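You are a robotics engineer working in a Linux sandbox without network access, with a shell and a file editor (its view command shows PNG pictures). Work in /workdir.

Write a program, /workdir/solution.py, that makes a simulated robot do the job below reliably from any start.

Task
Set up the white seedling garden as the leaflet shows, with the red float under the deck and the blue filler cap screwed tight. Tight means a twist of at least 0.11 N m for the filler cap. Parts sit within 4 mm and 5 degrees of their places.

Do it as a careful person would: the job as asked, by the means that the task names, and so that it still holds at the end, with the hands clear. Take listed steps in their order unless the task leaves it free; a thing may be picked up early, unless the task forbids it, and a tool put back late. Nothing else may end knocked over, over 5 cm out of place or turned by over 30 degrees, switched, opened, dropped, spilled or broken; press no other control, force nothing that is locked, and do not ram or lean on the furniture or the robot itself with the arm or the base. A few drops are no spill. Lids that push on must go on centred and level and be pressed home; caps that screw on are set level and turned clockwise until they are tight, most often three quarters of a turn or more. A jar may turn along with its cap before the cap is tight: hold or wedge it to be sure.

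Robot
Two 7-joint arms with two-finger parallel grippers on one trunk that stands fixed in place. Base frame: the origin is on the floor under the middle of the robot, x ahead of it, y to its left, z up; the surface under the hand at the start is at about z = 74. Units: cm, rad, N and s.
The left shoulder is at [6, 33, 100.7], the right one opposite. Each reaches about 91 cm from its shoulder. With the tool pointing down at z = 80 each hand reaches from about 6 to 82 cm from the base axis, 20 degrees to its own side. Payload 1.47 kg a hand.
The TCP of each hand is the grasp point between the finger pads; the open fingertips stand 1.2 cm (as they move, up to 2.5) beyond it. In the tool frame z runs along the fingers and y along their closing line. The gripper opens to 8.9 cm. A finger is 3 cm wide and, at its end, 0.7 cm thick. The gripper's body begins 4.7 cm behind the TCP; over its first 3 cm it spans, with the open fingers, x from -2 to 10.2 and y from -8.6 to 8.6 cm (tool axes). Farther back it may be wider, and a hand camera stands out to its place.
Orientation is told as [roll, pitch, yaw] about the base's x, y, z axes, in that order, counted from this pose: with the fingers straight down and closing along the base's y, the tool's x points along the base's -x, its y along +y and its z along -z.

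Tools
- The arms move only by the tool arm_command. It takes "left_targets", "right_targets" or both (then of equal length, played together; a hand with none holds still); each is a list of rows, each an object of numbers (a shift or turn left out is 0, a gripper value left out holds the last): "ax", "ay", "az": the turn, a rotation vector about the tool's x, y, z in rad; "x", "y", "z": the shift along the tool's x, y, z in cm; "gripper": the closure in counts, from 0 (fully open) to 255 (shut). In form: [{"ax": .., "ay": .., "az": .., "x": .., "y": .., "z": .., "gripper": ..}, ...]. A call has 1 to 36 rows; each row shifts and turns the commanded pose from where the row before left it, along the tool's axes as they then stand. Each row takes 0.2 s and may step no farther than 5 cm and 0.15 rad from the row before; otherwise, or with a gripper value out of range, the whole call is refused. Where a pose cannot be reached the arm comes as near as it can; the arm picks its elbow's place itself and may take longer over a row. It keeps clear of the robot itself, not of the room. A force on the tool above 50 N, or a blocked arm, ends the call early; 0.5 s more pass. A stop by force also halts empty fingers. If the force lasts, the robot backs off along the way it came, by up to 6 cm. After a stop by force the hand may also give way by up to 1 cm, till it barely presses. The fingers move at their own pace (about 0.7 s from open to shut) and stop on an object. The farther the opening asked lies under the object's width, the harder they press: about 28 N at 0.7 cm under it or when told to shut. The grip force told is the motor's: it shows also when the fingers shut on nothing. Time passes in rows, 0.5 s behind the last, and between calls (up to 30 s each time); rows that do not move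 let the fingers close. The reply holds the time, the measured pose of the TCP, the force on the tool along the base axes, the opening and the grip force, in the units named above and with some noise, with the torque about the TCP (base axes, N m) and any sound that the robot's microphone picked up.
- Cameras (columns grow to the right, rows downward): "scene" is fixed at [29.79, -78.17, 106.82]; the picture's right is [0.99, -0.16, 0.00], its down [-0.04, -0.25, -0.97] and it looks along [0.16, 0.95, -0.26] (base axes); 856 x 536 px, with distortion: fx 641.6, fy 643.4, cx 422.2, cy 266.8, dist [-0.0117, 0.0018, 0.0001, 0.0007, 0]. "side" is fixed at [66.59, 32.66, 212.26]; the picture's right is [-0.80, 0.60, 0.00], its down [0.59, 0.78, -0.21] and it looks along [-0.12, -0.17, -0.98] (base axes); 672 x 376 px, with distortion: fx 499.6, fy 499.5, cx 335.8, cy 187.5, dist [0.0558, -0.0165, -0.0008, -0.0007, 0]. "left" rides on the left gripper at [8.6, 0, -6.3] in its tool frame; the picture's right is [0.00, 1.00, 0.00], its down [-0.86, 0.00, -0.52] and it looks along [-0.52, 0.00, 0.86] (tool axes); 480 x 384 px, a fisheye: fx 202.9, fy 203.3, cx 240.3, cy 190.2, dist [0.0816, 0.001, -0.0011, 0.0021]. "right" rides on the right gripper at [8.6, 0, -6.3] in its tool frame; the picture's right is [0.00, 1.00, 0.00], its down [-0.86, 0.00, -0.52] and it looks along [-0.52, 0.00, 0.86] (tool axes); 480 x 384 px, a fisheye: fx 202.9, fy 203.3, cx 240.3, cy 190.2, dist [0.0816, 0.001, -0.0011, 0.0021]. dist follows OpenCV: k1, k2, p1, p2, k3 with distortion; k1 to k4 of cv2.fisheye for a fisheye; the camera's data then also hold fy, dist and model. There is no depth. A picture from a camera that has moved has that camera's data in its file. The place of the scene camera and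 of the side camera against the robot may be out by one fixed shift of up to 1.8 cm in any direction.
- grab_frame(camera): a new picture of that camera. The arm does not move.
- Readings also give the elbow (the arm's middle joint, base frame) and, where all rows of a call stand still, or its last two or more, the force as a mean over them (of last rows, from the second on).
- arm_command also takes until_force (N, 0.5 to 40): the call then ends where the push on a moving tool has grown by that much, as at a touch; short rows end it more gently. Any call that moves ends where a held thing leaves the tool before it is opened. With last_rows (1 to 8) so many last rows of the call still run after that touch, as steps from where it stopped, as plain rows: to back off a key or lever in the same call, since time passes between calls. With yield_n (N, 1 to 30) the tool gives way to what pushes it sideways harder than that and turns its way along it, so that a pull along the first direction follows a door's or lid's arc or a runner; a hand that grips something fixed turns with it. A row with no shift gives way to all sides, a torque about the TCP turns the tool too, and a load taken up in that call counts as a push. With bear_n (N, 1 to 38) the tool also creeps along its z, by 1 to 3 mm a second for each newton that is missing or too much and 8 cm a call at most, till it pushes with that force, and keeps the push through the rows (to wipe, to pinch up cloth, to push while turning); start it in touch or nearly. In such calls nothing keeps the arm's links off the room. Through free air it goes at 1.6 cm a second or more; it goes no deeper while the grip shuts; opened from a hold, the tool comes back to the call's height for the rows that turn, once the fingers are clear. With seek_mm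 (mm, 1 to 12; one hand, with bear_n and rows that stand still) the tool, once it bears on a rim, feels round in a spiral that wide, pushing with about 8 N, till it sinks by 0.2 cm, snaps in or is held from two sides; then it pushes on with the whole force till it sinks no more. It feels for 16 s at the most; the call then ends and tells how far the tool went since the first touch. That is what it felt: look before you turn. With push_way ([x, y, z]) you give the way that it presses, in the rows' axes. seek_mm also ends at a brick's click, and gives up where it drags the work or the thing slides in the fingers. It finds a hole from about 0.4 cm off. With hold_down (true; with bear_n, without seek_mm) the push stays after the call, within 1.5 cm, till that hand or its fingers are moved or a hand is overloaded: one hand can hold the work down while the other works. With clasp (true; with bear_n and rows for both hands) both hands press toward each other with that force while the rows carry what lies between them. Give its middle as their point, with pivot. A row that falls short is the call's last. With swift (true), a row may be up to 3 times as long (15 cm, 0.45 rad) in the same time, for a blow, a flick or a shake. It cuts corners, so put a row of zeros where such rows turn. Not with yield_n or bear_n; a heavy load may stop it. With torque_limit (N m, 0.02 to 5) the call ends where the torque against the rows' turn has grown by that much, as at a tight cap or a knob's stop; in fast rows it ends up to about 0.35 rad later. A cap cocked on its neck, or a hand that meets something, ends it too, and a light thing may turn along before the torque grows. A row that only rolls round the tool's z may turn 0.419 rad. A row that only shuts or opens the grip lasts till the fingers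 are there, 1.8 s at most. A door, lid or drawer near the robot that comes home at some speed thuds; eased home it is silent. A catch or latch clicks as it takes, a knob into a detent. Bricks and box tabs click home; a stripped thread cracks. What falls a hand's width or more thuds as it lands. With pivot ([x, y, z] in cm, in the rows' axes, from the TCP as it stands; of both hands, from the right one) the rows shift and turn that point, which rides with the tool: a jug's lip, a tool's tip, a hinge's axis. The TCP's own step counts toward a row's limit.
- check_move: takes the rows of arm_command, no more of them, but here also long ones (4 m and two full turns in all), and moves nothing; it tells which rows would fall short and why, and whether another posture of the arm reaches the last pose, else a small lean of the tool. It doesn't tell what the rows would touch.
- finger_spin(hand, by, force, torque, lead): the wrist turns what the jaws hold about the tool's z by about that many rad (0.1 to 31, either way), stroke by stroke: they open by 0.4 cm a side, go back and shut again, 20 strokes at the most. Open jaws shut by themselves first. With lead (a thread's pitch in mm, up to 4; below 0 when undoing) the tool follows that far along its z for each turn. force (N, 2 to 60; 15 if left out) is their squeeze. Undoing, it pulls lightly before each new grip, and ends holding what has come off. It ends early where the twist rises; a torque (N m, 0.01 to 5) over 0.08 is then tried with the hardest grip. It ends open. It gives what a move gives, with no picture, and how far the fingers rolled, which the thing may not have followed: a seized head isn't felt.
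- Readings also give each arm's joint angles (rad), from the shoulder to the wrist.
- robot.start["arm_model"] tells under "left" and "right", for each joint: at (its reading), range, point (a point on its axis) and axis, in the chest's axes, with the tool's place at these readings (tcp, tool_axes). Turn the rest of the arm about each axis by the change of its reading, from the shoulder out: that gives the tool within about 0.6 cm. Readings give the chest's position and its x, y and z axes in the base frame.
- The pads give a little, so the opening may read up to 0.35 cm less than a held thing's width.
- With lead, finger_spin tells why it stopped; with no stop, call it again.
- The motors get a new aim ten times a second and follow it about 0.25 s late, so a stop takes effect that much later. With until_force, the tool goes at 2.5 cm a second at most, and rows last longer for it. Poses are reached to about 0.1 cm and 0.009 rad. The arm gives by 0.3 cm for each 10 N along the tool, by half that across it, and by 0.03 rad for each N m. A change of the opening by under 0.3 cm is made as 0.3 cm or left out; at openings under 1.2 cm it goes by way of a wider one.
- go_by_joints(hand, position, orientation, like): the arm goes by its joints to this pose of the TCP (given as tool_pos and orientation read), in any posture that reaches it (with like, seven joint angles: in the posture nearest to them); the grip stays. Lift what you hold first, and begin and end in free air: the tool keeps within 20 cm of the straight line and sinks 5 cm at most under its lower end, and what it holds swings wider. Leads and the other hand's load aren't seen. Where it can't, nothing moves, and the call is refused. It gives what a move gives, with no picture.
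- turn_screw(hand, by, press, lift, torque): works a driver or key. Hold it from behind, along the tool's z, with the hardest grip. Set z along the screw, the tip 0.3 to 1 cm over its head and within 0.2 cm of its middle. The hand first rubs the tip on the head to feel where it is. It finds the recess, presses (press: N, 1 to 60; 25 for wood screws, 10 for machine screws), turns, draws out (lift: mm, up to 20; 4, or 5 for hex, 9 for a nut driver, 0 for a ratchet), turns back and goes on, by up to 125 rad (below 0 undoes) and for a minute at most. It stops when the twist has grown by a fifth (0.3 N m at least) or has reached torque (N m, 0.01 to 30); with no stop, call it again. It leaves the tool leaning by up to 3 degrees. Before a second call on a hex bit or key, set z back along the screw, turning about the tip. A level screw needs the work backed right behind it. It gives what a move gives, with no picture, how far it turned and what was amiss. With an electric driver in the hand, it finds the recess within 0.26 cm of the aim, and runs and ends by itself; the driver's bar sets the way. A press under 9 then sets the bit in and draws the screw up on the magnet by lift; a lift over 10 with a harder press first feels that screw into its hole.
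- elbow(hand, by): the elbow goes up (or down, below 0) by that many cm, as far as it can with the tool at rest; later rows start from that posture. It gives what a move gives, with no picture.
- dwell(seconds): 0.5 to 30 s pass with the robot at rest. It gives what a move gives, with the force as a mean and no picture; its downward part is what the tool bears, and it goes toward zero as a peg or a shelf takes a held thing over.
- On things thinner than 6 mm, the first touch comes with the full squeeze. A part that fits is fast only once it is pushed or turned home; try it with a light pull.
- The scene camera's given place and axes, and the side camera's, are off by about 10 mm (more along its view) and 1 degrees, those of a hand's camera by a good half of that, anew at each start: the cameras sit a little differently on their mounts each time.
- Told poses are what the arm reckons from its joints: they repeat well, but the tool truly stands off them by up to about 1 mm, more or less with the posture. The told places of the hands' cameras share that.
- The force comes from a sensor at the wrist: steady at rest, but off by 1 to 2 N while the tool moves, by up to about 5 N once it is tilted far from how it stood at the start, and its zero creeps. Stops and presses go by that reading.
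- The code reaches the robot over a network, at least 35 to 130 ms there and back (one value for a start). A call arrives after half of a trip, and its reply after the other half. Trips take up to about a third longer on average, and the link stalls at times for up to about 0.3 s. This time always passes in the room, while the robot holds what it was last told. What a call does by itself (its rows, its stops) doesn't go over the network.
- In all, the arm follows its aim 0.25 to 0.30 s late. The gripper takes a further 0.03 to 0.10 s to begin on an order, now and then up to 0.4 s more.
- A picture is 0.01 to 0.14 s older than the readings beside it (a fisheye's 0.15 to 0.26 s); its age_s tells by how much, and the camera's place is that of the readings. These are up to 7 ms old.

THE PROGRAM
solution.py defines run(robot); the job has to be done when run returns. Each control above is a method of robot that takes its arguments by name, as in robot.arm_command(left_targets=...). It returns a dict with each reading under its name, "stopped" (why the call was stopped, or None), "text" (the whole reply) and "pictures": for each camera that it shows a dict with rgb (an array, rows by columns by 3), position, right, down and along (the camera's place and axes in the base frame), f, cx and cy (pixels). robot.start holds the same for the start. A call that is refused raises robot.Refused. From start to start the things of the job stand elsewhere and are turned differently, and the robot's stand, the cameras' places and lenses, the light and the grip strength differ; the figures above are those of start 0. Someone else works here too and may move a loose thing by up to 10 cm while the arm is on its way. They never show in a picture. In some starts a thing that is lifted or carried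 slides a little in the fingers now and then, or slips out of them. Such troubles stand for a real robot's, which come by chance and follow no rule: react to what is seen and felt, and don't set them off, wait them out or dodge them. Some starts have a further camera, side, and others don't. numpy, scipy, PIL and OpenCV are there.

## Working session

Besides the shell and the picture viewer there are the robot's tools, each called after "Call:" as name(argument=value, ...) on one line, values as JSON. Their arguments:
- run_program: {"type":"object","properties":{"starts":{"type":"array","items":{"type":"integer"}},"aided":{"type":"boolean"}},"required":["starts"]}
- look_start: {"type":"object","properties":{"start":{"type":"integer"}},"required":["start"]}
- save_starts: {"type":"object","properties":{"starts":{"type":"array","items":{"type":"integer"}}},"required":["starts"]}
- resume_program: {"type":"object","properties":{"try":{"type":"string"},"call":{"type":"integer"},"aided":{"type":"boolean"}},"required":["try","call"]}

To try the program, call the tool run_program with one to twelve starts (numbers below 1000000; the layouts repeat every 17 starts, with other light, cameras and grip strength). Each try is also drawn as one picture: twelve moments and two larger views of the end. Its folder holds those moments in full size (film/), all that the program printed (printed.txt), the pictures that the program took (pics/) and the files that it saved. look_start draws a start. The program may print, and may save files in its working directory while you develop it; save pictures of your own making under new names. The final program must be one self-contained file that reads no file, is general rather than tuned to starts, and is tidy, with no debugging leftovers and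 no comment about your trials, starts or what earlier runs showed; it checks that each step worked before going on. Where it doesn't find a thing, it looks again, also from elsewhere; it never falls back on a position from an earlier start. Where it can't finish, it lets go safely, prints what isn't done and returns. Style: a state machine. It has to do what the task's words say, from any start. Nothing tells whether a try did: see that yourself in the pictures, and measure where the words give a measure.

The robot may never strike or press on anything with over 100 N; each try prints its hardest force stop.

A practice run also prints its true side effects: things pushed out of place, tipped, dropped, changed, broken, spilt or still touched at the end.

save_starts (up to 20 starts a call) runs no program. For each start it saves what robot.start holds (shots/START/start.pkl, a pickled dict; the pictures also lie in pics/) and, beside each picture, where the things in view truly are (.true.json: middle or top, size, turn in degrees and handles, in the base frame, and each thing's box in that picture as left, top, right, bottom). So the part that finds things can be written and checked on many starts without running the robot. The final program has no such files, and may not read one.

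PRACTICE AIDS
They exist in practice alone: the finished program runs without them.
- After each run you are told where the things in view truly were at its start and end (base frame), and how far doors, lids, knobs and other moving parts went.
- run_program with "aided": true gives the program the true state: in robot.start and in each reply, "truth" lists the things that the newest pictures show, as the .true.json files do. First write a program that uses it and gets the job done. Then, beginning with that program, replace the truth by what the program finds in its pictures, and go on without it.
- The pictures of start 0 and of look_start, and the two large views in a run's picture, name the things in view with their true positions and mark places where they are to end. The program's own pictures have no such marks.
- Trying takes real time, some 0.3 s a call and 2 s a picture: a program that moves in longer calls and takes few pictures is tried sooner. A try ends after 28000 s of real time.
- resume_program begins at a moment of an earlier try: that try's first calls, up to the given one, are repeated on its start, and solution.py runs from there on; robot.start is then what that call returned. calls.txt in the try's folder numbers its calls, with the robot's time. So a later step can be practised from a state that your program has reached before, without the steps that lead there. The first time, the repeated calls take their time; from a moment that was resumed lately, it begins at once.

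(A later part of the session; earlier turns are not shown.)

```bash
cd /workdir && cat src/i_*.py
```

```text
# ---------------------------------------------------------------- the leaflet's steps

# A part goes to its seat on the part of an earlier step, its base. It comes in from lead above
# the seat. It is pressed home with push, after feeling round by seek if it lands on a rim. Where
# the fingers don't fit it is let go at drop above the seat, and from up to fall if it has slid.
# A long part hides its base from the hand's camera.
Step = namedtuple("Step", "name kind base seat lead push seek drop fall long",
                  defaults=(0, 0, 0, 0, False))
PLACES = ("at the float's end", "in the middle", "at the cap's end")


def in_holes(kind, z, lead, **options):
    return [Step(f"{kind.name} {place}", kind, "deck", pose((x, HOLE_Y, z)), lead, **options)
            for place, x in zip(PLACES, HOLE_XS)]


STAGES = [
    [Step("float", FLOAT, "tank", pose((STEM_X, HOLE_Y, FLOOR)), 1.7, drop=0.1, fall=1.5)],
    [Step("deck", DECK, "tank", pose((0, 0, LEDGE)), 2.7, push=6, long=True)],
    [Step("filler cap", CAP, "deck", pose((NECK_X, HOLE_Y, 0.65)), 1.6, push=7, seek=4, drop=0.7)],
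    in_holes(CUP, PLATE - 3.75, 3.75, drop=0.8, fall=3.0),
    in_holes(PLUG, PLATE - 3.35, 4.6, drop=0.7, fall=6.0),
    in_holes(DOME, PLATE + 0.4, 3.0, push=7, seek=4),
    [Step(kind.name, kind, "deck", upright(x, RAIL_Y, 0.7, np.pi / 2), 1.2, push=5)
     for kind, x in zip(MARKERS, HOLE_XS)],
    [Step(f"post {place}", POST, "tank", pose((x, 0, 3.0)), 3.5, push=8, seek=4)
     for place, x in zip(PLACES[::2], (-SOCKET_X, SOCKET_X))],
    [Step("lamp bar", BAR, "tank", pose((0, 0, 18.3)), 1.7, push=8, seek=4, long=True)]]


def aside(kind, seat):
    """A step of no stage, that puts a part down so that it can be gripped anew."""
    return Step(kind.name, kind, None, seat, 0, drop=0.1, fall=5.0)


# ---------------------------------------------------------------- choosing a grip

# A tool that is tilted about its closing line reaches farther, and can stand a lying part up.
# Above zero the camera is on top.
TILTS = (0.0, 0.15, -0.15, 0.3, -0.3, 0.38, -0.38, 0.45, -0.45, 0.52, 0.6, 0.69, 0.78, 0.9)
RIGHTING_TILTS = (0.0, 0.3, -0.3, 0.6, -0.6, 0.8, 1.0, 1.15)
PICK_RISE, RELEASE_ROOM, DRAWS_BY = 9.0, 0.8, (5.0, 10.0, 16.0)
LEANING, TOPPLED = 0.12, 0.6

# hold is the tool's pose in the part's frame. With a slide, the part is only drawn so far. Once
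# a plan is under way, the hand may come closer to things by leeway than it was planned to.
Plan = namedtuple("Plan", "cost hand grip hold slide leeway", defaults=(None, 0))
# A straight way down to a part, or a seat, at frame; joints is the posture at its top.
Way = namedtuple("Way", "cost frame joints")


def hold_of(grip, tilt):
    """The tool's pose with the fingers' lowest corner at the grip's point."""
    level = unit(np.cross(grip.closing, UP))
    heading = np.c_[level, grip.closing, np.cross(level, grip.closing)]
    rotation = heading @ turn((0, tilt, 0)) @ TOOL_DOWN
    tip = grip.point + heading @ (-0.85 * np.sin(tilt), 0, 1.5 * abs(np.sin(tilt)))
    return pose(tip - fingertip(grip.width) * rotation[:, 2], rotation)


def holds_for(part):
    """The costs, grips and holds with which a part can be taken as it stands, leans or lies."""
    lean = lean_of(part.frame)
    holds = [(3 * abs(tilt) + grip.cost, grip, hold_of(grip, tilt))
             for tilt in TILTS for grip in part.kind.grips if lean < TOPPLED]
    for grip in part.kind.pinches if lean > LEANING else []:
        waist, closing = carry(part.frame, grip.point), part.frame[:3, :3] @ grip.closing
        deep = np.clip(waist[2] - part.floor - 0.25, -0.1, 1.2)
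        for depth, sign, tilt in product({deep, min(deep, 0.3)}, (1, -1), RIGHTING_TILTS):
            if abs(closing[2]) < 0.55:
                pinch = grip._replace(point=waist - depth * UP, closing=sign * closing)
                hold = inverse(part.frame) @ hold_of(pinch, tilt)
                slant = 1.5 * np.arccos(np.clip(-hold[2, 2], -1, 1)) ** 2 + 2 * max(0, -hold[2, 0])
                holds.append((grip.cost + 2 * (deep - depth + 1) + abs(tilt) + slant, grip, hold))
    return sorted(holds, key=lambda option: option[0])


def descent(rise):
    return np.outer((1, 0.6, 0.3, 0), rise * UP)


def best_way(plan, kind, frames, path, openings, obstacles):
    """The best of the frames, all alike, at which the hand can follow a path with its hold.

    On the neck, the cap needs a little room to turn anticlockwise and much to turn clockwise.
    """
    strokes = [[pose(offset) @ frame @ plan.hold for offset in path] for frame in frames]
    spheres = np.vstack([PALM_BEADS] + [finger_beads(opening) for opening in openings])
    costs, joints = plan.hand.postures(strokes, Bodies(obstacles), spheres - (0, 0, 0, plan.leeway))
    if kind is CAP and frames[0][2, 3] > TABLE + LEDGE:
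        free = np.cumprod([np.roll(np.isfinite(costs), k) for k in range(-1, 9)], axis=0)
        costs += np.where(free[3], 0.4 * np.sum(free == 0, axis=0), np.inf)
    best = np.argmin(costs)
    return Way(costs[best], frames[best], joints[best])


def spins(count):
    return [upright(0, 0, 0, 2 * np.pi * k / count) for k in range(count)]


def likenesses(part):
    """In how many ways a hand can come at the part with one hold."""
    return part.kind.places if abs(part.frame[2, 2]) > np.cos(TOPPLED) else 1


def way_to_part(plan, part, obstacles):
    path = descent(PICK_RISE)
    if plan.slide is not None:
        path = np.vstack([path, plan.slide / 2, plan.slide + path[::-2]])
    return best_way(plan, part.kind, [part.frame @ spin for spin in spins(likenesses(part))], path,
                    (plan.grip.opening, plan.grip.width), obstacles)


def way_to_seat(plan, step, seat, obstacles):
    rise = max(step.lead + 3, step.drop + 2, TABLE + RIM + 3 - seat[2, 3]) - step.drop
    places = step.kind.places if lean_of(seat) < TOPPLED else ROUND
    frames = [pose(seat[:3, 3] + step.drop * UP) @ spin @ pose(rotation=seat[:3, :3])
              for spin in spins(places)]
    return best_way(plan, step.kind, frames, descent(rise), [plan.grip.width + RELEASE_ROOM], obstacles)


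def plan_for(room, part, step, seat):
    """The hand and hold that serve best both to take the part and to seat it, or None."""
    best = Plan(np.inf, None, None, None)
    obstacles = {hand: room.obstacles(hand, [part], later=True) for hand in room.hands}
    for (cost, grip, hold), hand in product(holds_for(part), room.hands):
        plan = Plan(cost + max(0, -hand.arm.sign * part.frame[1, 3]) / 20, hand, grip, hold)
        if plan.cost + 0.5 < best.cost:
            plan = plan._replace(cost=plan.cost + way_to_part(plan, part, obstacles[hand]).cost)
        if plan.cost + 0.5 < best.cost:
            plan = plan._replace(cost=plan.cost + way_to_seat(plan, step, seat, obstacles[hand]).cost)
            best = min(best, plan, key=lambda plan: plan.cost)
    return best if best.hand else None


def plan_to_draw(room, part, step, seat):
    """A plan to slide a flat or fallen part, under the shut fingers, to where it can be taken."""
    if part.kind not in (CAP, BAR) and lean_of(part.frame) < TOPPLED:
        return None
    start, outline = part.frame, part.outline[::5]
    others = Bodies(room.scenery([part]) + [block(2 * room.top[0, 0] + 4, 400, 0, 300)])
    top = np.r_[part.middle[:2], outline[:, 2].max()]
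    for length, bearing in product(DRAWS_BY, np.pi + np.array([0, -0.5, 0.5, -1, 1, -1.6, 1.6])):
        slide = length * turn(bearing * UP)[:, 0]
        gaps = others.distance(outline + np.linspace(0, slide, 12)[:, None]).min(axis=1)
        part.frame = pose(slide) @ start
        helps = gaps.min() > min(gaps[0], 0.5) - 0.2 and plan_for(room, part, step, seat)
        part.frame, plans = start, []
        for tilt, yaw, hand in product(TILTS if helps else [], range(4), room.hands):
            level, closing, _ = turn((yaw_of(start) + yaw * np.pi / 2) * UP).T
            grip = Grip(top - 1.3 * np.sign(tilt) * level, closing, 0, 0)
            plan = Plan(0, hand, grip, inverse(start) @ hold_of(grip, tilt), slide)
            if yaw < 4 / likenesses(part):
                way = way_to_part(plan, part, room.obstacles(hand, [part], later=True))
                plans += [plan._replace(cost=way.cost + 3 * abs(tilt))] * int(way.cost < np.inf)
        if plans:
            return min(plans, key=lambda plan: plan.cost)
    return None
```

```bash
cd /workdir && cat src/j_*.py
```

```text
# ---------------------------------------------------------------- the state machine

TOUCH, TIGHT, SEATED, LEEWAY = 4.0, 0.2, 0.4, 0.25
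MOST_SETBACKS, MOST_STROKES = 7, 40
# The cap would lift the deck, unless it is first turned back so far past where it was set on.
UNHOOK = 0.25
# How to go about a part, best first, and whether it is then bound for its seat or for the table.
PLANNERS = ((plan_for, True), (plan_to_draw, True), (plan_for, False), (plan_to_draw, False))
# Where to aim in turn, against the seat, when a part lands on a rim.
FEEL = ((0, 0), (0.15, 0), (-0.15, 0), (0, 0.15), (0, -0.15), (0.3, 0), (-0.3, 0))
# Shifts along the tool's x and z, and turns about its y, by which a part may have slid.
SMALL_SLIDES = list(product((-1.2, 0, 1.2), (-1.2, 0, 1.2), (0,)))
ALL_SLIDES = list(product((-1.6, 0, 1.6), (-4.5, -3, -1.5, 0, 1.5), (-0.8, -0.4, 0, 0.4, 0.8)))


class Job:
    """Each state is a method that returns the next state; a Setback leads to recover."""

    def __init__(self, robot):
        self.room = Room(robot)
        self.placed, self.spots, self.setbacks, self.record = {}, [], 0, 0
        self.step = self.part = self.plan = self.origin = self.held = self.heading = None
        self.targets, self.views, self.misses, self.strokes, self.usual_share = [], [], 0, 0, 1.0

    def run(self, state):
        while state:
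            try:
                state = state()
            except (Setback, self.room.robot.Refused) as trouble:
                print(f"Setback: {trouble}")
                self.setbacks += 1
                state = self.recover if self.setbacks < MOST_SETBACKS else self.finish

    @property
    def hand(self):
        return self.plan.hand

    @property
    def blind(self):
        """Whether the held part hides its base from the hand's camera, or that looks too flat."""
        return self.step.long or self.plan.hold[2, :3] @ CAMERA_SIGHT > -0.4

    def open_steps(self):
        """The steps that are still to do, stage by stage."""
        stages = ([step for step in stage if step.name not in self.placed] for stage in STAGES)
        return [stage for stage in stages if stage]

    def seat_of(self, step):
        return self.placed[step.base].frame @ step.seat if step.base else step.seat

    def targets_for(self, step, part):
        """Where the part may be taken, best first: its seat, or places left free on the table."""
        stands, targets, others = 0 in part.kind.leans, [], Bodies(self.room.scenery([part]))
        leans = (LYING, 0) if not stands else (0, LYING)[:len(part.kind.leans)]
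        for lean, spot in product(leans, self.spots):
            seat = raised(spot, -spot[2, 3]) @ resting(part.kind, lean, TABLE)
            spheres = beads(placed(seat, part.kind.solids))
            if (others.distance(spheres[:, :3]) - spheres[:, 3]).min() > 2:
                targets.append(aside(part.kind, seat))
        return [step] * (not stands or lean_of(part.frame) < TOPPLED) + targets

    def lookouts(self):
        """Points over the table, on each hand's side, that show all of it between them."""
        return [np.array([x, y, TABLE]) for x in (58, 72, 46) for y in (-22, 24)]

    # Finding the parts

    def survey(self):
        """Find all things on the table, and how the hands' cameras sit."""
        room = self.room
        room.things, room.unknown, views = [], UNSURVEYED, list(room.first_views)
        for hand, point in zip((room.right, room.left), self.lookouts()[2 * (self.setbacks % 3):]):
            views += hand.look_round(point, 44, (0, hand.arm.sign * np.pi / 2, np.pi))
            hand.rest()
        deck, tank = Thing(DECK), Thing(TANK)
        for deck.frame, _ in spot(deck, views, [], STANDING, room.top)[:1]:
            room.orient(deck, views[2:3], with_mount(1.0))
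        room.things.append(deck)
        room.calibrate(room.right, deck, views, 1.0)
        room.calibrate(room.left, deck, views, 0.1)
        room.find_table([view for view in views if view.hand is room.left])
        if room.add(lambda: Thing(BAR), views) + room.add(lambda: tank, views) + room.add(loaded_rack, views):
            raise Setback("the tank, the lamp bar or the rack isn't to be seen")
        room.orient(tank, views, standing(0.3))
        behind = (tank.frame[0, 3] + 5, room.top[0, 1] - 10), room.top[1]
        room.add(leaflet, views, 2, behind, yaws=np.arange(-1.8, -1.3, 0.05))
        room.unknown = []
        for hand in room.hands:
            close = hand.look_round(deck.frame[:3, 3], 22, np.arange(4) * np.pi / 2)
            hand.rest()
            room.calibrate(hand, deck, close, 0.1, 0.3)
            views += close
        for kind, count in ((FLOAT, 1), (CAP, 1), (CUP, 3), (PLUG, 3), (DOME, 3)):
            room.missing.update((part, []) for part in room.add(lambda: Thing(kind), views, count))
        room.tank = self.placed["tank"] = tank
        self.setbacks = 0
        return self.choose

    def search(self):
        """Look for what is missing: first round where it was last known, then all over."""
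        room, views, tried = self.room, [], {}
        last = [np.r_[thing.middle[:2], TABLE] for thing, haunts in room.missing.items() if haunts]
        for point, distance in [(point, 34) for point in last[:1]] + [(point, 44) for point in self.lookouts()]:
            views = views[-3:] + room.look(point, distance)
            if views:
                room.take_stock(views)
                for thing in list(room.missing):
                    room.refind(thing, views, tried.setdefault(thing, []))
            if not room.missing:
                return self.examine if self.plan and self.hand.riders else self.choose
        print(f"The {next(iter(room.missing)).name} is nowhere to be seen.")
        return self.finish

    # Taking a part to its seat

    def choose(self):
        """Take up the next open step, with the part that has farthest to go."""
        room = self.room
        if room.missing:
            return self.search
        if not self.open_steps():
            return self.finish
        options = [(step, part, self.targets_for(step, part)) for step in self.open_steps()[0]
                   for part in room.things if part.kind is step.kind and part not in self.placed.values()]
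        for step, part, _ in options:
            if step.kind is not CAP and is_at(part, self.seat_of(step)):
                part.mount(self.placed[step.base], step.seat)
                self.placed[step.name] = part
                return self.choose
        options.sort(key=lambda option: -norm((self.seat_of(option[0]) - option[1].frame)[:3, 3]))
        attempts = [(planner, part, targets[index:]) for planner, direct in PLANNERS
                    for step, part, targets in options for index, target in enumerate(targets)
                    if (target is step) == direct]
        for planner, self.part, self.targets in attempts:
            self.step = self.targets[0]
            self.plan = planner(room, self.part, self.step, self.seat_of(self.step))
            if self.plan:
                self.plan = self.plan._replace(leeway=LEEWAY)
                return self.approach
        print(f"No hand has a way to take the {self.part.name}.")
        return self.finish

    def approach(self):
        """Bring the open hand over the part, and see whether it is still there."""
        room, hand, part = self.room, self.hand, self.part
        hand.other.rest()
        if self.blind and self.step.base and self.plan.slide is None:
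            seat = self.seat_of(self.step)
            views = hand.look_round(seat[:3, 3], 20, yaw_of(seat) + np.array([0, np.pi]))
            room.refit(room.tank, views or room.look(seat[:3, 3], 26), 0.5)
        way = way_to_part(self.plan, part, room.obstacles(hand, [part]))
        if np.isinf(way.cost):
            return self.reconsider()
        part.frame = way.frame
        hand.set_opening(self.plan.grip.opening)
        hand.travel(way.joints)
        self.views = [hand.picture()]
        room.refit(part, self.views, 0.5)
        return self.grasp if self.plan.slide is None else self.draw

    def grasp(self):
        """Reach in with another look on the way, close the fingers and lift the part."""
        room, hand, part = self.room, self.hand, self.part
        grip, hold = self.plan.grip, self.plan.hold
        hand.shift(raised(part.frame @ hold, 7.5))
        for height in (3.5, 0):
            if hand.shift(raised(part.frame @ hold, height), until_force=TOUCH):
                raise Setback(f"the hand met something on its way to the {part.name}")
            self.views.append(hand.picture())
            room.refit(part, self.views, 0.1)
        hand.shift(part.frame @ hold)
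        if (part.middle - part.floor)[2] < 0.3:
            hand.shift(raised(hand.frame, -0.5), step=0.1, until_force=2)
            hand.shift(raised(hand.frame, 0.1))
        hand.set_opening(0)
        if abs(hand.opening - grip.width + 0.15) > 0.45:
            raise Setback(f"the fingers didn't close on the {part.name}")
        if not part.base and lean_of(part.frame) < 0.02 and part.floor < TABLE + 0.1:
            self.spots.append(part.frame)
            self.spots = sorted(self.spots, key=lambda spot: norm(spot[:2, 3] - (45, 0)))[:4]
        self.origin, self.misses, self.usual_share = part.frame, 0, 1.0
        self.targets.append(aside(part.kind, part.frame))
        part.mount(hand)
        part.local = pose((0, -carry(part.local, grip.point)[1], 0)) @ part.local
        if part.kind is CAP and self.step.base and is_at(part, raised(self.seat_of(self.step), 0.35)):
            return self.tighten
        if hand.shift(raised(hand.frame, PICK_RISE), step=2.5) or not hand.grips:
            raise Setback(f"the {part.name} didn't come along")
        return self.carry

    def carry(self):
        """Bring the part over the first of its targets that it can reach as it is held."""
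        room, hand = self.room, self.hand
        self.held = self.part.local
        plan = self.plan._replace(hold=inverse(self.held))
        for target in self.targets:
            seat = self.seat_of(target)
            for drop in np.arange(target.drop, max(target.drop, target.fall) + 0.1, 0.7):
                self.step = target._replace(drop=drop)
                way = way_to_seat(plan, self.step, seat, room.obstacles(hand))
                if np.isfinite(way.cost):
                    self.heading = pose(rotation=seat[:3, :3].T @ way.frame[:3, :3])
                    with suppress(Unreachable):
                        hand.travel(way.joints)
                        return self.aim if target.base else self.put_down
        raise Setback(f"there is no way to put the {self.part.name} anywhere")

    def goal(self, height):
        """The tool's pose that holds the part so high over its seat."""
        seat = self.seat_of(self.step) @ pose((*FEEL[self.misses % len(FEEL)], 0)) @ self.heading
        return raised(seat, height) @ inverse(self.part.local)

    def height(self):
        """How far the held part is above where the fingers should bring it."""
        return (self.part.frame - self.seat_of(self.step))[2, 3] - self.step.drop

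    def fit_load(self, views, others, slides):
        """The matches of the held part where it is thought to be, and where it may have slid."""
        hand, part = self.hand, self.part
        held = HELD_LONG if part.kind in (DECK, BAR) else HELD
        kept = fit(part, views, others, held, hand.frame)
        if kept.share > 0.75:
            return kept, kept
        frames = [hand.frame @ nudge((x, 0, z, 0, swing, 0)) @ part.local for x, z, swing in slides]
        return kept, fit_from(frames, part, views, others, np.maximum(SLID, held), hand.frame)

    def aim(self):
        """Measure the seat, and the part in the fingers, and line them up."""
        room, hand, part, step = self.room, self.hand, self.part, self.step
        views = []
        for doubt in (0.5, 0.1):
            views.append(hand.picture())
            part.local = self.held
            if not hand.grips:
                raise Setback(f"the {part.name} isn't in the hand")
            kept, slid = self.fit_load([view.carried() for view in views], [], SMALL_SLIDES)
            if kept.share < min(self.usual_share - 0.15, max(0.45, slid.share - 0.22)):
                self.usual_share = kept.share
                raise Setback(f"the {part.name} seems to have slid in the fingers")
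            if kept.share > (0.55 if step.long else 0.7):
                part.frame = kept.frame
            if not self.blind:
                room.refit(room.tank, views, doubt)
            if hand.shift(self.goal(max(step.lead, step.drop) + 0.7), until_force=TOUCH):
                raise Setback(f"the {part.name} met something over its seat")
        return self.seat

    def seat(self):
        """Lower the part into its seat; if it stays on a rim, aim anew, a little to one side."""
        hand, step = self.hand, self.step
        hand.shift(self.goal(step.drop - 0.4 * bool(step.push)), step=0.2, until_force=TOUCH)
        if step.push:
            seek = {"seek_mm": step.seek} if step.seek and self.height() > SEATED else {}
            hand.press(step.push, **seek)
            hand.ease()
        if not hand.grips:
            raise Setback(f"the {step.name} slipped out")
        if -0.3 < self.height() < (SEATED if step.push else max(SEATED, (step.lead - step.drop) / 2)):
            self.strokes = 0
            return self.tighten if step.kind is CAP else self.release
        if step.kind is CAP:
            hand.swing(self.part.middle, UNHOOK, 0.09)
        hand.shift(raised(hand.frame, step.lead + 2.5 - step.drop - self.height()), step=0.5)
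        self.misses += 1
        if self.misses == len(FEEL):
            raise Setback(f"the {step.name} doesn't go in")
        return self.examine if self.misses == (1 if step.seek else 3) else self.aim

    def tighten(self):
        """Turn the cap clockwise, stroke by stroke, bearing down so that the tank stays put."""
        room, hand, cap = self.room, self.hand, self.part
        grip, hold = self.plan.grip, self.plan.hold
        centre = self.seat_of(self.step)[:3, 3] + 0.15 * UP
        obstacles = Bodies(room.obstacles(hand, room.tank.group()))
        for self.strokes in range(self.strokes + 1, self.strokes + MOST_STROKES):
            slack, first = hand.twist(centre), hand.frame
            angle = hand.swing_room(centre, -1, hand.beads(), obstacles) + 0.3
            if angle < 0 and hand.swing(centre, angle, 0.09, torque_limit=0.15, **hand.bearing(6)):
                for _ in range(7):
                    hand.swing(centre, -0.06, 0.03, **hand.bearing(6))
                    if hand.twist(centre) - slack > TIGHT:
                        hand.ease()
                        if self.strokes > 1:
                            return self.release
                        hand.swing(centre, yaw_of(first @ inverse(hand.frame)) % (2 * np.pi) + UNHOOK, 0.09)
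                        raise Setback("the cap is cocked on its neck")
            hand.ease()
            hand.set_opening(grip.width + RELEASE_ROOM)
            hand.shift(upright(*centre, yaw_of(cap.frame)) @ hold)
            hand.swing(centre, hand.swing_room(centre, 1, hand.beads(), obstacles), 0.14)
            hand.shift(upright(*centre, yaw_of(cap.frame)) @ hold)
            hand.set_opening(0)
            cap.local = inverse(hold)
            if not hand.grips:
                break
        self.let_go()
        raise Setback("the cap doesn't get tight")

    def let_go(self):
        hand = self.hand
        hand.set_opening(self.plan.grip.width + RELEASE_ROOM)
        self.part.mount(None)
        hand.shift(raised(hand.frame, 7), step=2)

    def release(self):
        self.let_go()
        self.part.mount(self.placed[self.step.base], self.step.seat)
        return self.check

    def check(self):
        """See that the part has its seat; at a stage's end, that all in sight still have theirs."""
        room, part, kind = self.room, self.part, self.step.kind
        views, stage_done = [self.hand.picture()], len(self.open_steps()[0]) == 1
        self.placed[self.step.name] = part
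        room.refit(room.tank, views, 0.4)
        if stage_done or not room.is_seated(part, views):
            views += room.look(room.tank.middle + 4 * UP, 30 if kind in (POST, BAR) else 24,
                               (-0.6, 0.6), 0.55 if kind is FLOAT else 0.8,
                               wrap(yaw_of(room.tank.frame) + np.pi / 2, np.pi))
            room.refit(room.tank, views, 0.1)
            kinds = [kind] if self.open_steps() else [FLOAT, DOME, *MARKERS, POST, BAR]
            for name, other in list(self.placed.items()):
                if other.kind in kinds and not room.is_seated(other, views):
                    room.miss(self.placed.pop(name))
        if room.missing:
            raise Setback(f"the {next(iter(room.missing)).name} isn't in its seat")
        if len(self.placed) > self.record:
            self.record, self.setbacks = len(self.placed), 0
        return self.choose

    # Mending what went wrong

    def examine(self):
        """Have the other hand's camera tell how the part sits in the fingers."""
        room, hand, part = self.room, self.hand, self.part
        own = hand.picture()
        views = room.look(part.middle, 24, (-1.2, -0.4, 0.4, 1.2), 1.0)
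        hand.other.rest()
        others = room.scenery([part]) + hand.solids(hand.joints)
        kept, slid = self.fit_load([own] + views, others, ALL_SLIDES)
        if not hand.grips:
            raise Setback(f"the {part.name} isn't in the hand")
        if slid.share > max(kept.share + 0.08, FOUND):
            part.frame = slid.frame
            self.usual_share = fit(part, [own], [], HELD, hand.frame).share
        elif kept.share > FOUND:
            part.frame = kept.frame
        if views and self.blind:
            room.refit(room.tank, views, 0.3)
        return self.carry

    def draw(self):
        """Press on a part that the fingers can't get round, and slide it into the open."""
        hand, part, plan = self.hand, self.part, self.plan
        hand.shift(raised(part.frame @ plan.hold, 2), until_force=TOUCH)
        if not hand.shift(raised(part.frame @ plan.hold, -2), step=0.2, until_force=TOUCH):
            raise Setback(f"the fingers didn't come down on the {part.name}")
        start = hand.frame
        hand.shift(pose(plan.slide) @ start, step=0.4, **hand.bearing(8))
        part.frame = pose((hand.frame - start)[:3, 3] * (1, 1, 0)) @ part.frame
        hand.shift(raised(hand.frame, PICK_RISE))
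        self.room.refit(part, [hand.picture()], 0.8)
        return self.reconsider()

    def reconsider(self):
        """Choose anew after a move that brought no part to its seat."""
        self.setbacks += 1
        return self.choose if self.setbacks < MOST_SETBACKS else self.finish

    def put_down(self):
        """Set the part on the table, and see how it comes to rest."""
        hand = self.hand
        self.misses = 0
        hand.shift(self.goal(self.step.drop + 3))
        hand.shift(self.goal(self.step.drop - 1), step=0.3, until_force=TOUCH)
        hand.ease()
        self.let_go()
        self.room.miss(self.part)
        return self.reconsider()

    def recover(self):
        """Get the hand clear. A held part is carried on, or put down; any other is looked for."""
        room, part = self.room, self.part
        if not room.tank:
            return self.survey
        if self.plan and self.hand.riders and self.hand.grips:
            self.hand.shift(raised(self.hand.frame, 3), until_force=8)
            if room.missing:
                return self.search
            if self.misses >= len(FEEL) or self.setbacks > 2:
                self.targets = [target for target in self.targets if not target.base] or self.targets
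            return self.examine
        if self.plan and part not in self.placed.values():
            if self.hand.opening < self.plan.grip.width + 0.3:
                self.hand.set_opening(self.plan.grip.width + RELEASE_ROOM)
            if self.hand.frame[2, 3] < part.middle[2] + 8:
                self.hand.shift(raised(self.hand.frame, 8), until_force=8)
            if self.hand.riders:
                room.miss(part, self.origin, self.seat_of(self.step))
            elif part in room.things:
                room.miss(part)
        return self.choose

    def finish(self):
        """Leave the hands empty and clear, and tell what isn't done."""
        troubles = (Setback, self.room.robot.Refused)
        for hand in self.room.hands:
            with suppress(*troubles):
                if hand.riders:
                    hand.shift(raised(hand.frame, TABLE - self.part.floor), step=0.5, until_force=TOUCH)
                    self.let_go()
        for hand in sorted(self.room.hands, key=lambda hand: -hand.frame[0, 3]):
            with suppress(*troubles):
                hand.rest()
        left = [step.name for stage in self.open_steps() for step in stage]
        print("Not done: " + ", ".join(left) if left else "The garden is set up.")


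def run(robot):
    job = Job(robot)
    job.run(job.survey)
```

```bash
cd /workdir; cat dev/drop.py dev/log.py; cat x3.py z5.py show.py; ls runs | tail -30
```

```text
# practice hook: let go of some parts on purpose during their carry, or grip them off their planned hold
def _rng():
    if 'rng' not in DEV:
        r = DEV['rng'] = np.random.default_rng(int(abs(sum(DEV['start']['left_joint angles']) * 1e6 + LOG[0][2]['rgb'].sum())) if LOG else 1)
        groups = [[s.name for s in st] for st in STAGES]
        picks = r.choice(len(groups), size=NDROPS + NSLIDES, replace=False, p=np.array(WEIGHTS) / sum(WEIGHTS))
        names = [str(r.choice(groups[k])) for k in picks]
        DEV['drops'], DEV['slides'] = names[:NDROPS], names[NDROPS:]
        note('HOOK plan', DEV['drops'], DEV['slides'])
    return DEV['rng']
NDROPS, NSLIDES, WEIGHTS = 2, 0, [1.5, 1, 1.3, .6, .6, .6, 2, 2, 1.3]
_travel = Hand.travel
def travel(self, goal):
    job = DEV['job']; r = _rng()
    if self.riders and DEV['state'] == 'carry' and job.step.base and job.step.name in DEV['drops']:
        stops = np.vstack([self.joints, self.route(goal)]); DEV['drops'].remove(job.step.name)
        places = self.arm.tools(stops)[:, :3, 3]; s = np.r_[0, np.cumsum(norm(np.diff(places, axis=0)) + 1e-3)]
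        u = r.uniform(0, .95) * s[-1]; k = np.searchsorted(s, u)
        for joints in list(stops[1:k]) + [np.array([np.interp(u, s, c) for c in stops.T])]:
            tool = self.arm.tools(joints[None])[0]
            self.room.call("go_by_joints", hand=self.side, position=tool[:3, 3].tolist(), orientation=Rotation.from_matrix(tool[:3, :3] @ TOOL_DOWN).as_euler("xyz").tolist(), like=joints.tolist())
            self.trail.append(joints)
        way = unit(places[k] - places[k - 1]) * min(2.0, (s[k] - u) / 3); way[2] = max(way[2], 0)
        d = dict(zip('xyz', (self.frame[:3, :3].T @ way).tolist()))
        note('HOOK drop', job.step.name, 'at', job.part.middle)
        self.command([{**d, 'gripper': int(np.interp(self.opening + 2, *GRIP_COUNTS))}, d, d]); self.set_opening(0); self.aim = self.frame
        raise Setback(f"the {self.side} arm was stopped, or lost its load, on its way")
    _travel(self, goal)
Hand.travel = travel
_open_to = Hand.set_opening
def set_opening(self, opening):
    job = DEV['job']; r = _rng()
    if opening == 0 and DEV['state'] == 'grasp' and job.step.name in DEV['slides']:
        DEV['slides'].remove(job.step.name); first = self.frame
        off = pose((0, 0, r.uniform(0, 0.6))) @ first @ nudge((r.uniform(-1, 1), 0, 0, 0, r.uniform(-.2, .2), 0)); off = raised(off, 1.6 * norm(turn_of(inverse(first) @ off)))
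        self.shift(off, until_force=3); DEV['fake'] = inverse(first) @ job.part.frame
        note('HOOK slide', job.step.name, six(inverse(self.frame) @ first))
    _open_to(self, opening)
Hand.set_opening = set_opening
_carry = Job.carry
def _fooled(job):
    if DEV.get('fake') is not None: job.part.local = DEV.pop('fake')
    return _carry(job)
_fooled.__name__ = 'carry'
Job.carry = _fooled
import pickle, os, traceback, time, io, base64, zlib
np.set_printoptions(precision=2, suppress=True, linewidth=200)
LOG, SNAPS, DEV = [], {}, {'job': None, 'stop': None}
_trace = open('trace.txt', 'w')
def note(*a): print(*a, file=_trace, flush=True)
def six(f): return np.r_[f[:3, 3], np.degrees(turn_of(f))]
KINDS = {k.name: k for k in [TANK, DECK, FLOAT, CAP, CUP, PLUG, DOME, POST, BAR, RACK, STAND, SHEET] + MARKERS}
def room_state(room):
    ix = lambda b: None if b is None else b.side if isinstance(b, Hand) else room.things.index(b) if b in room.things else None
    return dict(things=[(t.name, ix(t.base), t.local if ix(t.base) is not None else t.frame) for t in room.things], top=room.top,
                hands=[(h.correction, h.doubt, h.wood, h.home) for h in room.hands])
def set_room(room, s):
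    room.things = [Thing(KINDS[n]) for n, _, _ in s['things']]; room.top = s['top']; room.unknown = []; room.missing = {}; room.tank = next((t for t in room.things if t.kind is TANK), None)
    for h, (h.correction, h.doubt, h.wood, h.home) in zip(room.hands, s['hands']): h.riders = []
    for t, (_, b, local) in zip(room.things, s['things']):
        t.mount(None if b is None else getattr(room, b) if isinstance(b, str) else room.things[b], local)
def plain(r): return {k: v for k, v in r.items() if k not in ('pictures', 'text')}
class _P(pickle.Pickler):
    def persistent_id(s, o):
        if isinstance(o, type) and globals().get(o.__name__) is o: return 'class ' + o.__name__
        if isinstance(o, Kind): return 'kind ' + o.name
        if isinstance(o, Hand): return 'hand ' + o.side
        if isinstance(o, View): return 'none -'
def snapshot(job):
    room = job.room; f = io.BytesIO()
    _P(f).dump(({k: v for k, v in vars(job).items() if k not in ('room', 'views')}, {k: v for k, v in vars(room).items() if k not in ('robot', 'readings', 'left', 'right', 'hands')},
                [{k: v for k, v in vars(h).items() if k not in ('room', 'arm')} for h in room.hands]))
    return dict(blob=f.getvalue(), start=DEV['start'], readings=plain(room.readings))
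def restore(robot, s):
    DEV['start'] = s['start']
    room = Room.__new__(Room); room.robot, room.readings = robot, s['start']
    room.left, room.right = room.hands = [Hand(room, side) for side in HANDS]
    room.readings = {**s['readings'], 'stopped': None}
    class U(pickle.Unpickler):
        def persistent_load(s, i):
            a, b = i.split(' ', 1)
            return globals()[b] if a == 'class' else KINDS[b] if a == 'kind' else getattr(room, b) if a == 'hand' else None
    j, r, hs = U(io.BytesIO(s['blob'])).load()
    job = Job.__new__(Job); job.room, job.views = room, []; vars(job).update(j); vars(room).update(r)
    for h, d in zip(room.hands, hs): vars(h).update(d)
    return job
class Counted:
    def __init__(s, robot): s.r, s.n, s.start, s.Refused = robot, 0, robot.start, robot.Refused
    def __getattr__(s, name):
        def f(**a):
            s.n += 1
            r = getattr(s.r, name)(**a)
            if name == 'grab_frame': DEV['truth'] = r.get('truth')
            return r
        return f
_view_init = View.__init__
def _logged(self, hand, picture):
    _view_init(self, hand, picture)
    self.number = len(LOG)
    LOG.append((hand.side, plain(hand.room.readings), dict(picture, truth=DEV.get('truth')), room_state(hand.room)))
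    note(f'  pic {self.number}')
View.__init__ = _logged
_call = Room.call
def _told(self, control, **a):
    t = self.readings['time_s']; s = _call(self, control, **a); r = self.readings
    side = a.get('hand') or ('left' if 'left_targets' in a else 'right')
    if control == 'go_by_joints':
        note(f"  go {side} {np.array(a['position'])} q {np.array(r[side+'_joint angles'])} dq {np.abs(np.array(r[side+'_joint angles'])-a['like']).max():.2f} dp {norm(np.array(r[side+'_tool_pos'])-a['position']):.2f} w {r[side+'_gripper_width']} {r['time_s']-t:.1f}s {s or ''}")
    elif control == 'dwell' and DEV.get('state') == 'tighten' and r[DEV['job'].hand.side + '_torque'][2] > 0.05:
        note('  dwell', r[DEV['job'].hand.side + '_wrist_force'], r[DEV['job'].hand.side + '_torque'])
    elif control != 'dwell':
        o = {k: v for k, v in a.items() if not k.endswith('targets') and k not in ('push_way', 'pivot')}
        note(f"  {control[:3]} {o or ''} {r[side+'_tool_pos']} m{(getattr(self, side).frame - getattr(self, side).aim)[:3, 3]} F {r[side+'_wrist_force']} T {r[side+'_torque']} w {r[side+'_gripper_width']} g {r[side+'_grip_force']} el {np.array(r[side+'_elbow'])[1]} {r['time_s']-t:.1f}s {(s or '')[:17] + (s or '')[28:90]}".replace(', ', ','))
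    extra = [(k, v) for k, v in r.items() if k not in ('pictures', 'text', 'stopped', 'time_s', 'truth') and not k.startswith(('left', 'right', 'chest', 'stopped'))]
    if extra and extra != DEV.get('extra'): note('     !', extra)
    DEV['extra'] = extra
    if any('leant' in k for k, _ in extra): _print('LEANT', extra[0][0])
    if DEV.get('text'): note(r['text'])
    return s
Room.call = _told
TRUE = {'tank': ('tank', 3.5), 'deck': ('deck', 1.1), 'float': ('float', 4.1), 'net cup': ('cup', 2.5), 'plug': ('plug', 2.6), 'dome': ('dome', 2.3), 'post': ('post', 8.5), 'marker': ('marker', 2.3)}
def error(thing, frame):
    k = TRUE.get(thing.name if 'marker' not in thing.name else 'marker'); T = DEV.get('truth')
    if not k or not T: return ''
    T = T['things'] if isinstance(T, dict) else T
    e = [carry(frame, (0, 0, k[1])) - t['centre'] for t in T if k[0] in t['name']]
    return f' e {min(e, key=norm).round(1)}' if e and min(map(norm, e)) < 4 else ''
_fit = fit
def fit(thing, views, others, spread, pivot=None, alone=False):
    m = _fit(thing, views, others, spread, pivot, alone)
    if DEV['job'] and DEV.get('state') not in ('survey', 'search') and not DEV.get('quiet') and not (np.ndim(spread) == 1 and spread[0] == 0.05):
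        p = thing.frame if pivot is None else pivot
        d = inverse(p) @ m.frame @ inverse(thing.frame) @ p
        note(f"    fit {thing.name} {m.share:.2f} {m.hits:.0f} d {six(d)}{error(thing, m.frame)}")
    return m
_fit_from = fit_from
def fit_from(frames, thing, views, others, spread, pivot=None):
    DEV['quiet'] = True; m = _fit_from(frames, thing, views, others, spread, pivot); DEV['quiet'] = False
    p = thing.frame if pivot is None else pivot
    note(f"    best {thing.name} {m.share:.2f} {m.hits:.0f} d {six(inverse(p) @ m.frame @ inverse(thing.frame) @ p)} lean {lean_of(m.frame):.2f}{error(thing, m.frame)}")
    return m
_find = Room.find
def find(self, thing, views, area, rest=STANDING, **o):
    r = _find(self, thing, views, area, rest, **o)
    if r: note(f"    find {thing.name} lean {lean_of(rest):.1f} z {rest[2, 3]:.0f}", *[f"{s:.2f}{f[:2, 3].round(1)}" for s, f in r[:4]])
    return r
Room.find = find
_seated = Room.is_seated
def is_seated(self, part, views):
    r = _seated(self, part, views)
    if not r: note('    DOUBT', part.name, len(views))
    return r
Room.is_seated = is_seated
_pin = Room.pin_down
def pin_down(self, thing, views):
    r = _pin(self, thing, views); note('    PIN', thing.name, r, thing.middle, f'lean {lean_of(thing.frame):.2f}', error(thing, thing.frame)); return r
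Room.pin_down = pin_down
_print = print
def print(*a, **k):
    if not k: _print('SAY', *a, file=_trace, flush=True)
    _print(*a, **k) if k or not str(a[0]).startswith('Setback') and len(str(a[0])) < 60 else None
def dump():
    pickle.dump(LOG, open('log.pkl', 'wb')); pickle.dump(SNAPS, open('snaps.pkl', 'wb'))
def traced(name):
    inner = getattr(Job, name)
    def state(job):
        n = job.room.robot.n + DEV.get('offset', 0); DEV['state'] = name
        SNAPS[n, name] = snapshot(job)
        if DEV['stop'] and DEV['stop'](job, name): return None
        o = f"[{n}] {name.upper()} t={job.room.readings['time_s']:.0f}"
        if name == 'approach': o += f" {job.step.name} {job.part.frame[:2,3]} {job.hand.side} cost {job.plan.cost:.1f} tilt {lean_of(job.plan.hold @ pose(rotation=TOOL_DOWN)):.2f}{'' if job.step.base else ' ASIDE'}{'' if job.plan.slide is None else ' DRAW'}"
        if name in ('release', 'tighten'): o += f" off {six(inverse(job.seat_of(job.step)) @ job.part.frame)}"
        note(o)
        return inner(job)
    state.__name__ = name
    setattr(Job, name, state)
for _n in 'survey choose approach grasp carry aim seat tighten release check search recover examine put_down draw finish'.split():
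    if hasattr(Job, _n): traced(_n)
RESUME = None
def run(robot):
    robot = Counted(robot); t0 = time.process_time()
    try:
        if RESUME:
            (DEV['offset'], name), s = pickle.loads(zlib.decompress(base64.b64decode(RESUME))); job = restore(robot, s)
        else:
            DEV['start'] = plain(robot.start); job = Job(robot); name = 'survey'
        DEV['job'] = job
        job.run(getattr(job, name))
    except Exception:
        traceback.print_exc()
    note('cpu', time.process_time() - t0)
    dump()
from show import *
def job_at(run,call,state):
    S=pickle.load(open(f'runs/{run}/snaps.pkl','rb')); return restore(Stub(),S[call,state])
if __name__=='__main__':
    j=job_at('028_start80',104,'carry'); room,hand=j.room,j.hand
    for hold in (j.plan.hold,inverse(j.part.local)):
        seat=j.seat_of(j.step); print(six(hold),way_to_seat(j.plan._replace(hold=hold),j.step,seat,room.obstacles(hand)).cost)
        for h in (0,5.7):
            goal=raised(seat,h)@hold; print(' wrist',norm(goal[:3,3]-24.7*goal[:3,2]-hand.arm.shoulder))
            q,g=hand.arm.solve(np.repeat(goal[None],7,0),hand.arm.seeds(np.repeat(goal[None],7,0)),np.array(ELBOW_OFFSETS)); print(g,hand.arm.slack(q),hand.gaps(q,Bodies(room.obstacles(hand)),hand.beads()).min(1))
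    print([t.name for t in j.targets],j.spots)
from z1 import *
def case(run,pic,name,mid,lean,yaw=None):
    L,S,room=load(run); views=[at(L,room,i) for i in range(pic-5,pic+1)]; views=views[3:]+views[:3]
    t=Thing(KINDS[name],upright(0,0,0,yaw or 0)@resting(KINDS[name],lean,74)); t.frame=pose(np.array(mid)-t.middle)@t.frame
    ok=room.pin_down(t,views); m=fit(t,views,room.scenery(),standing(.05)); h=Hull(t.kind,views,room.scenery(),t.middle); fill=h.fill(t.frame)
    pts=h.corner+h.cell*np.argwhere(h.values>=0.7*fill)
    print(run,pic,name,ok,t.middle,f'lean {lean_of(t.frame):.2f} share {m.share:.2f} n {m.count} fill {fill:.2f} surplus {np.mean(Bodies(t.solids()).distance(pts)>1.2):.2f}',[round(fit(t,[v],room.scenery(),standing(.05)).share,2) for v in views])
    return room,t,views
if __name__=='__main__':
  ims=[]
  for c in [('034_start135',144,'yellow marker',(54.4,-28,74.14),1.57),('034_start135',163,'yellow marker',(54.4,-28,74.14),1.57),('034_start136',56,'net cup',(56.05,-2.19,78.64),0),('034_start128',152,'post',(63.07,-9.13,74.68),1.57,1.52),('034_start126',48,'float',(32.45,-10.34,75.41),1.71,-1.5)]:
    room,t,views=case(*c); ims+=[overlay(v,[t],t.middle,9 if t.kind is POST else 5,300,room.scenery(),1.2,True) for v in views[:3]]
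  lib.grid(ims,6,'v/a.png',['']*len(ims))
"""show.py RUN pic:thing[:half] ... -> v/a.png; thing index/name in the room state of the NEXT picture (after the fits)"""
from off import *
_o=open; exec(open('dev/log.py').read().split("_view_init =")[0].replace("open('trace.txt', 'w')","sys.stdout"))
def load(run):
    L=pickle.load(open(glob.glob(f'runs/{run}*')[0]+'/log.pkl','rb')); S=pickle.load(open(glob.glob(f'runs/{run}*')[0]+'/snaps.pkl','rb'))
    s=list(S.values())[-1]; room=Room.__new__(Room); room.readings=s['start']; room.left,room.right=room.hands=[Hand(room,x) for x in HANDS]
    return L,S,room
def at(L,room,i):
    side,rd,p,st=L[i]; set_room(room,st); room.readings=rd; v=View(getattr(room,side),p); v.pic=p; return v
def whole(v,room,dots=True,gain=1.3,scale=1.5):
    im=cv2.resize((255*np.clip(v.pic['rgb']*gain/255,0,1)**.8).astype(np.uint8),None,fx=scale,fy=scale,interpolation=cv2.INTER_CUBIC); B=opaque(room.scenery())
    for t in room.things if dots else []:
        if t.kind.edges:
            for u in (v.project(visible_edges(t,v,B,True)[0])+.5)*scale-.5: cv2.circle(im,(int(u[0]*16),int(u[1]*16)),10,(255,0,255),-1,cv2.LINE_AA,4)
    return im
if __name__=='__main__':
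    L,S,room=load(sys.argv[1]); ims=[]
    for a in sys.argv[2:]:
        i=int(a.strip('n')); ims.append(whole(at(L,room,i),room,'n' not in a))
    lib.grid(ims,2 if len(ims)<5 else 3,'v/a.png',sys.argv[2:])
031_start107
031_start109
031_start110
031_start111
031_start112
032_start113
032_start114
032_start115
032_start116
032_start117
032_start118
032_start119
032_start120
032_start121
032_start122
032_start123
032_start124
033_start110
034_start125
034_start126
034_start127
034_start128
034_start129
034_start130
034_start131
034_start132
034_start133
034_start134
034_start135
034_start136
```

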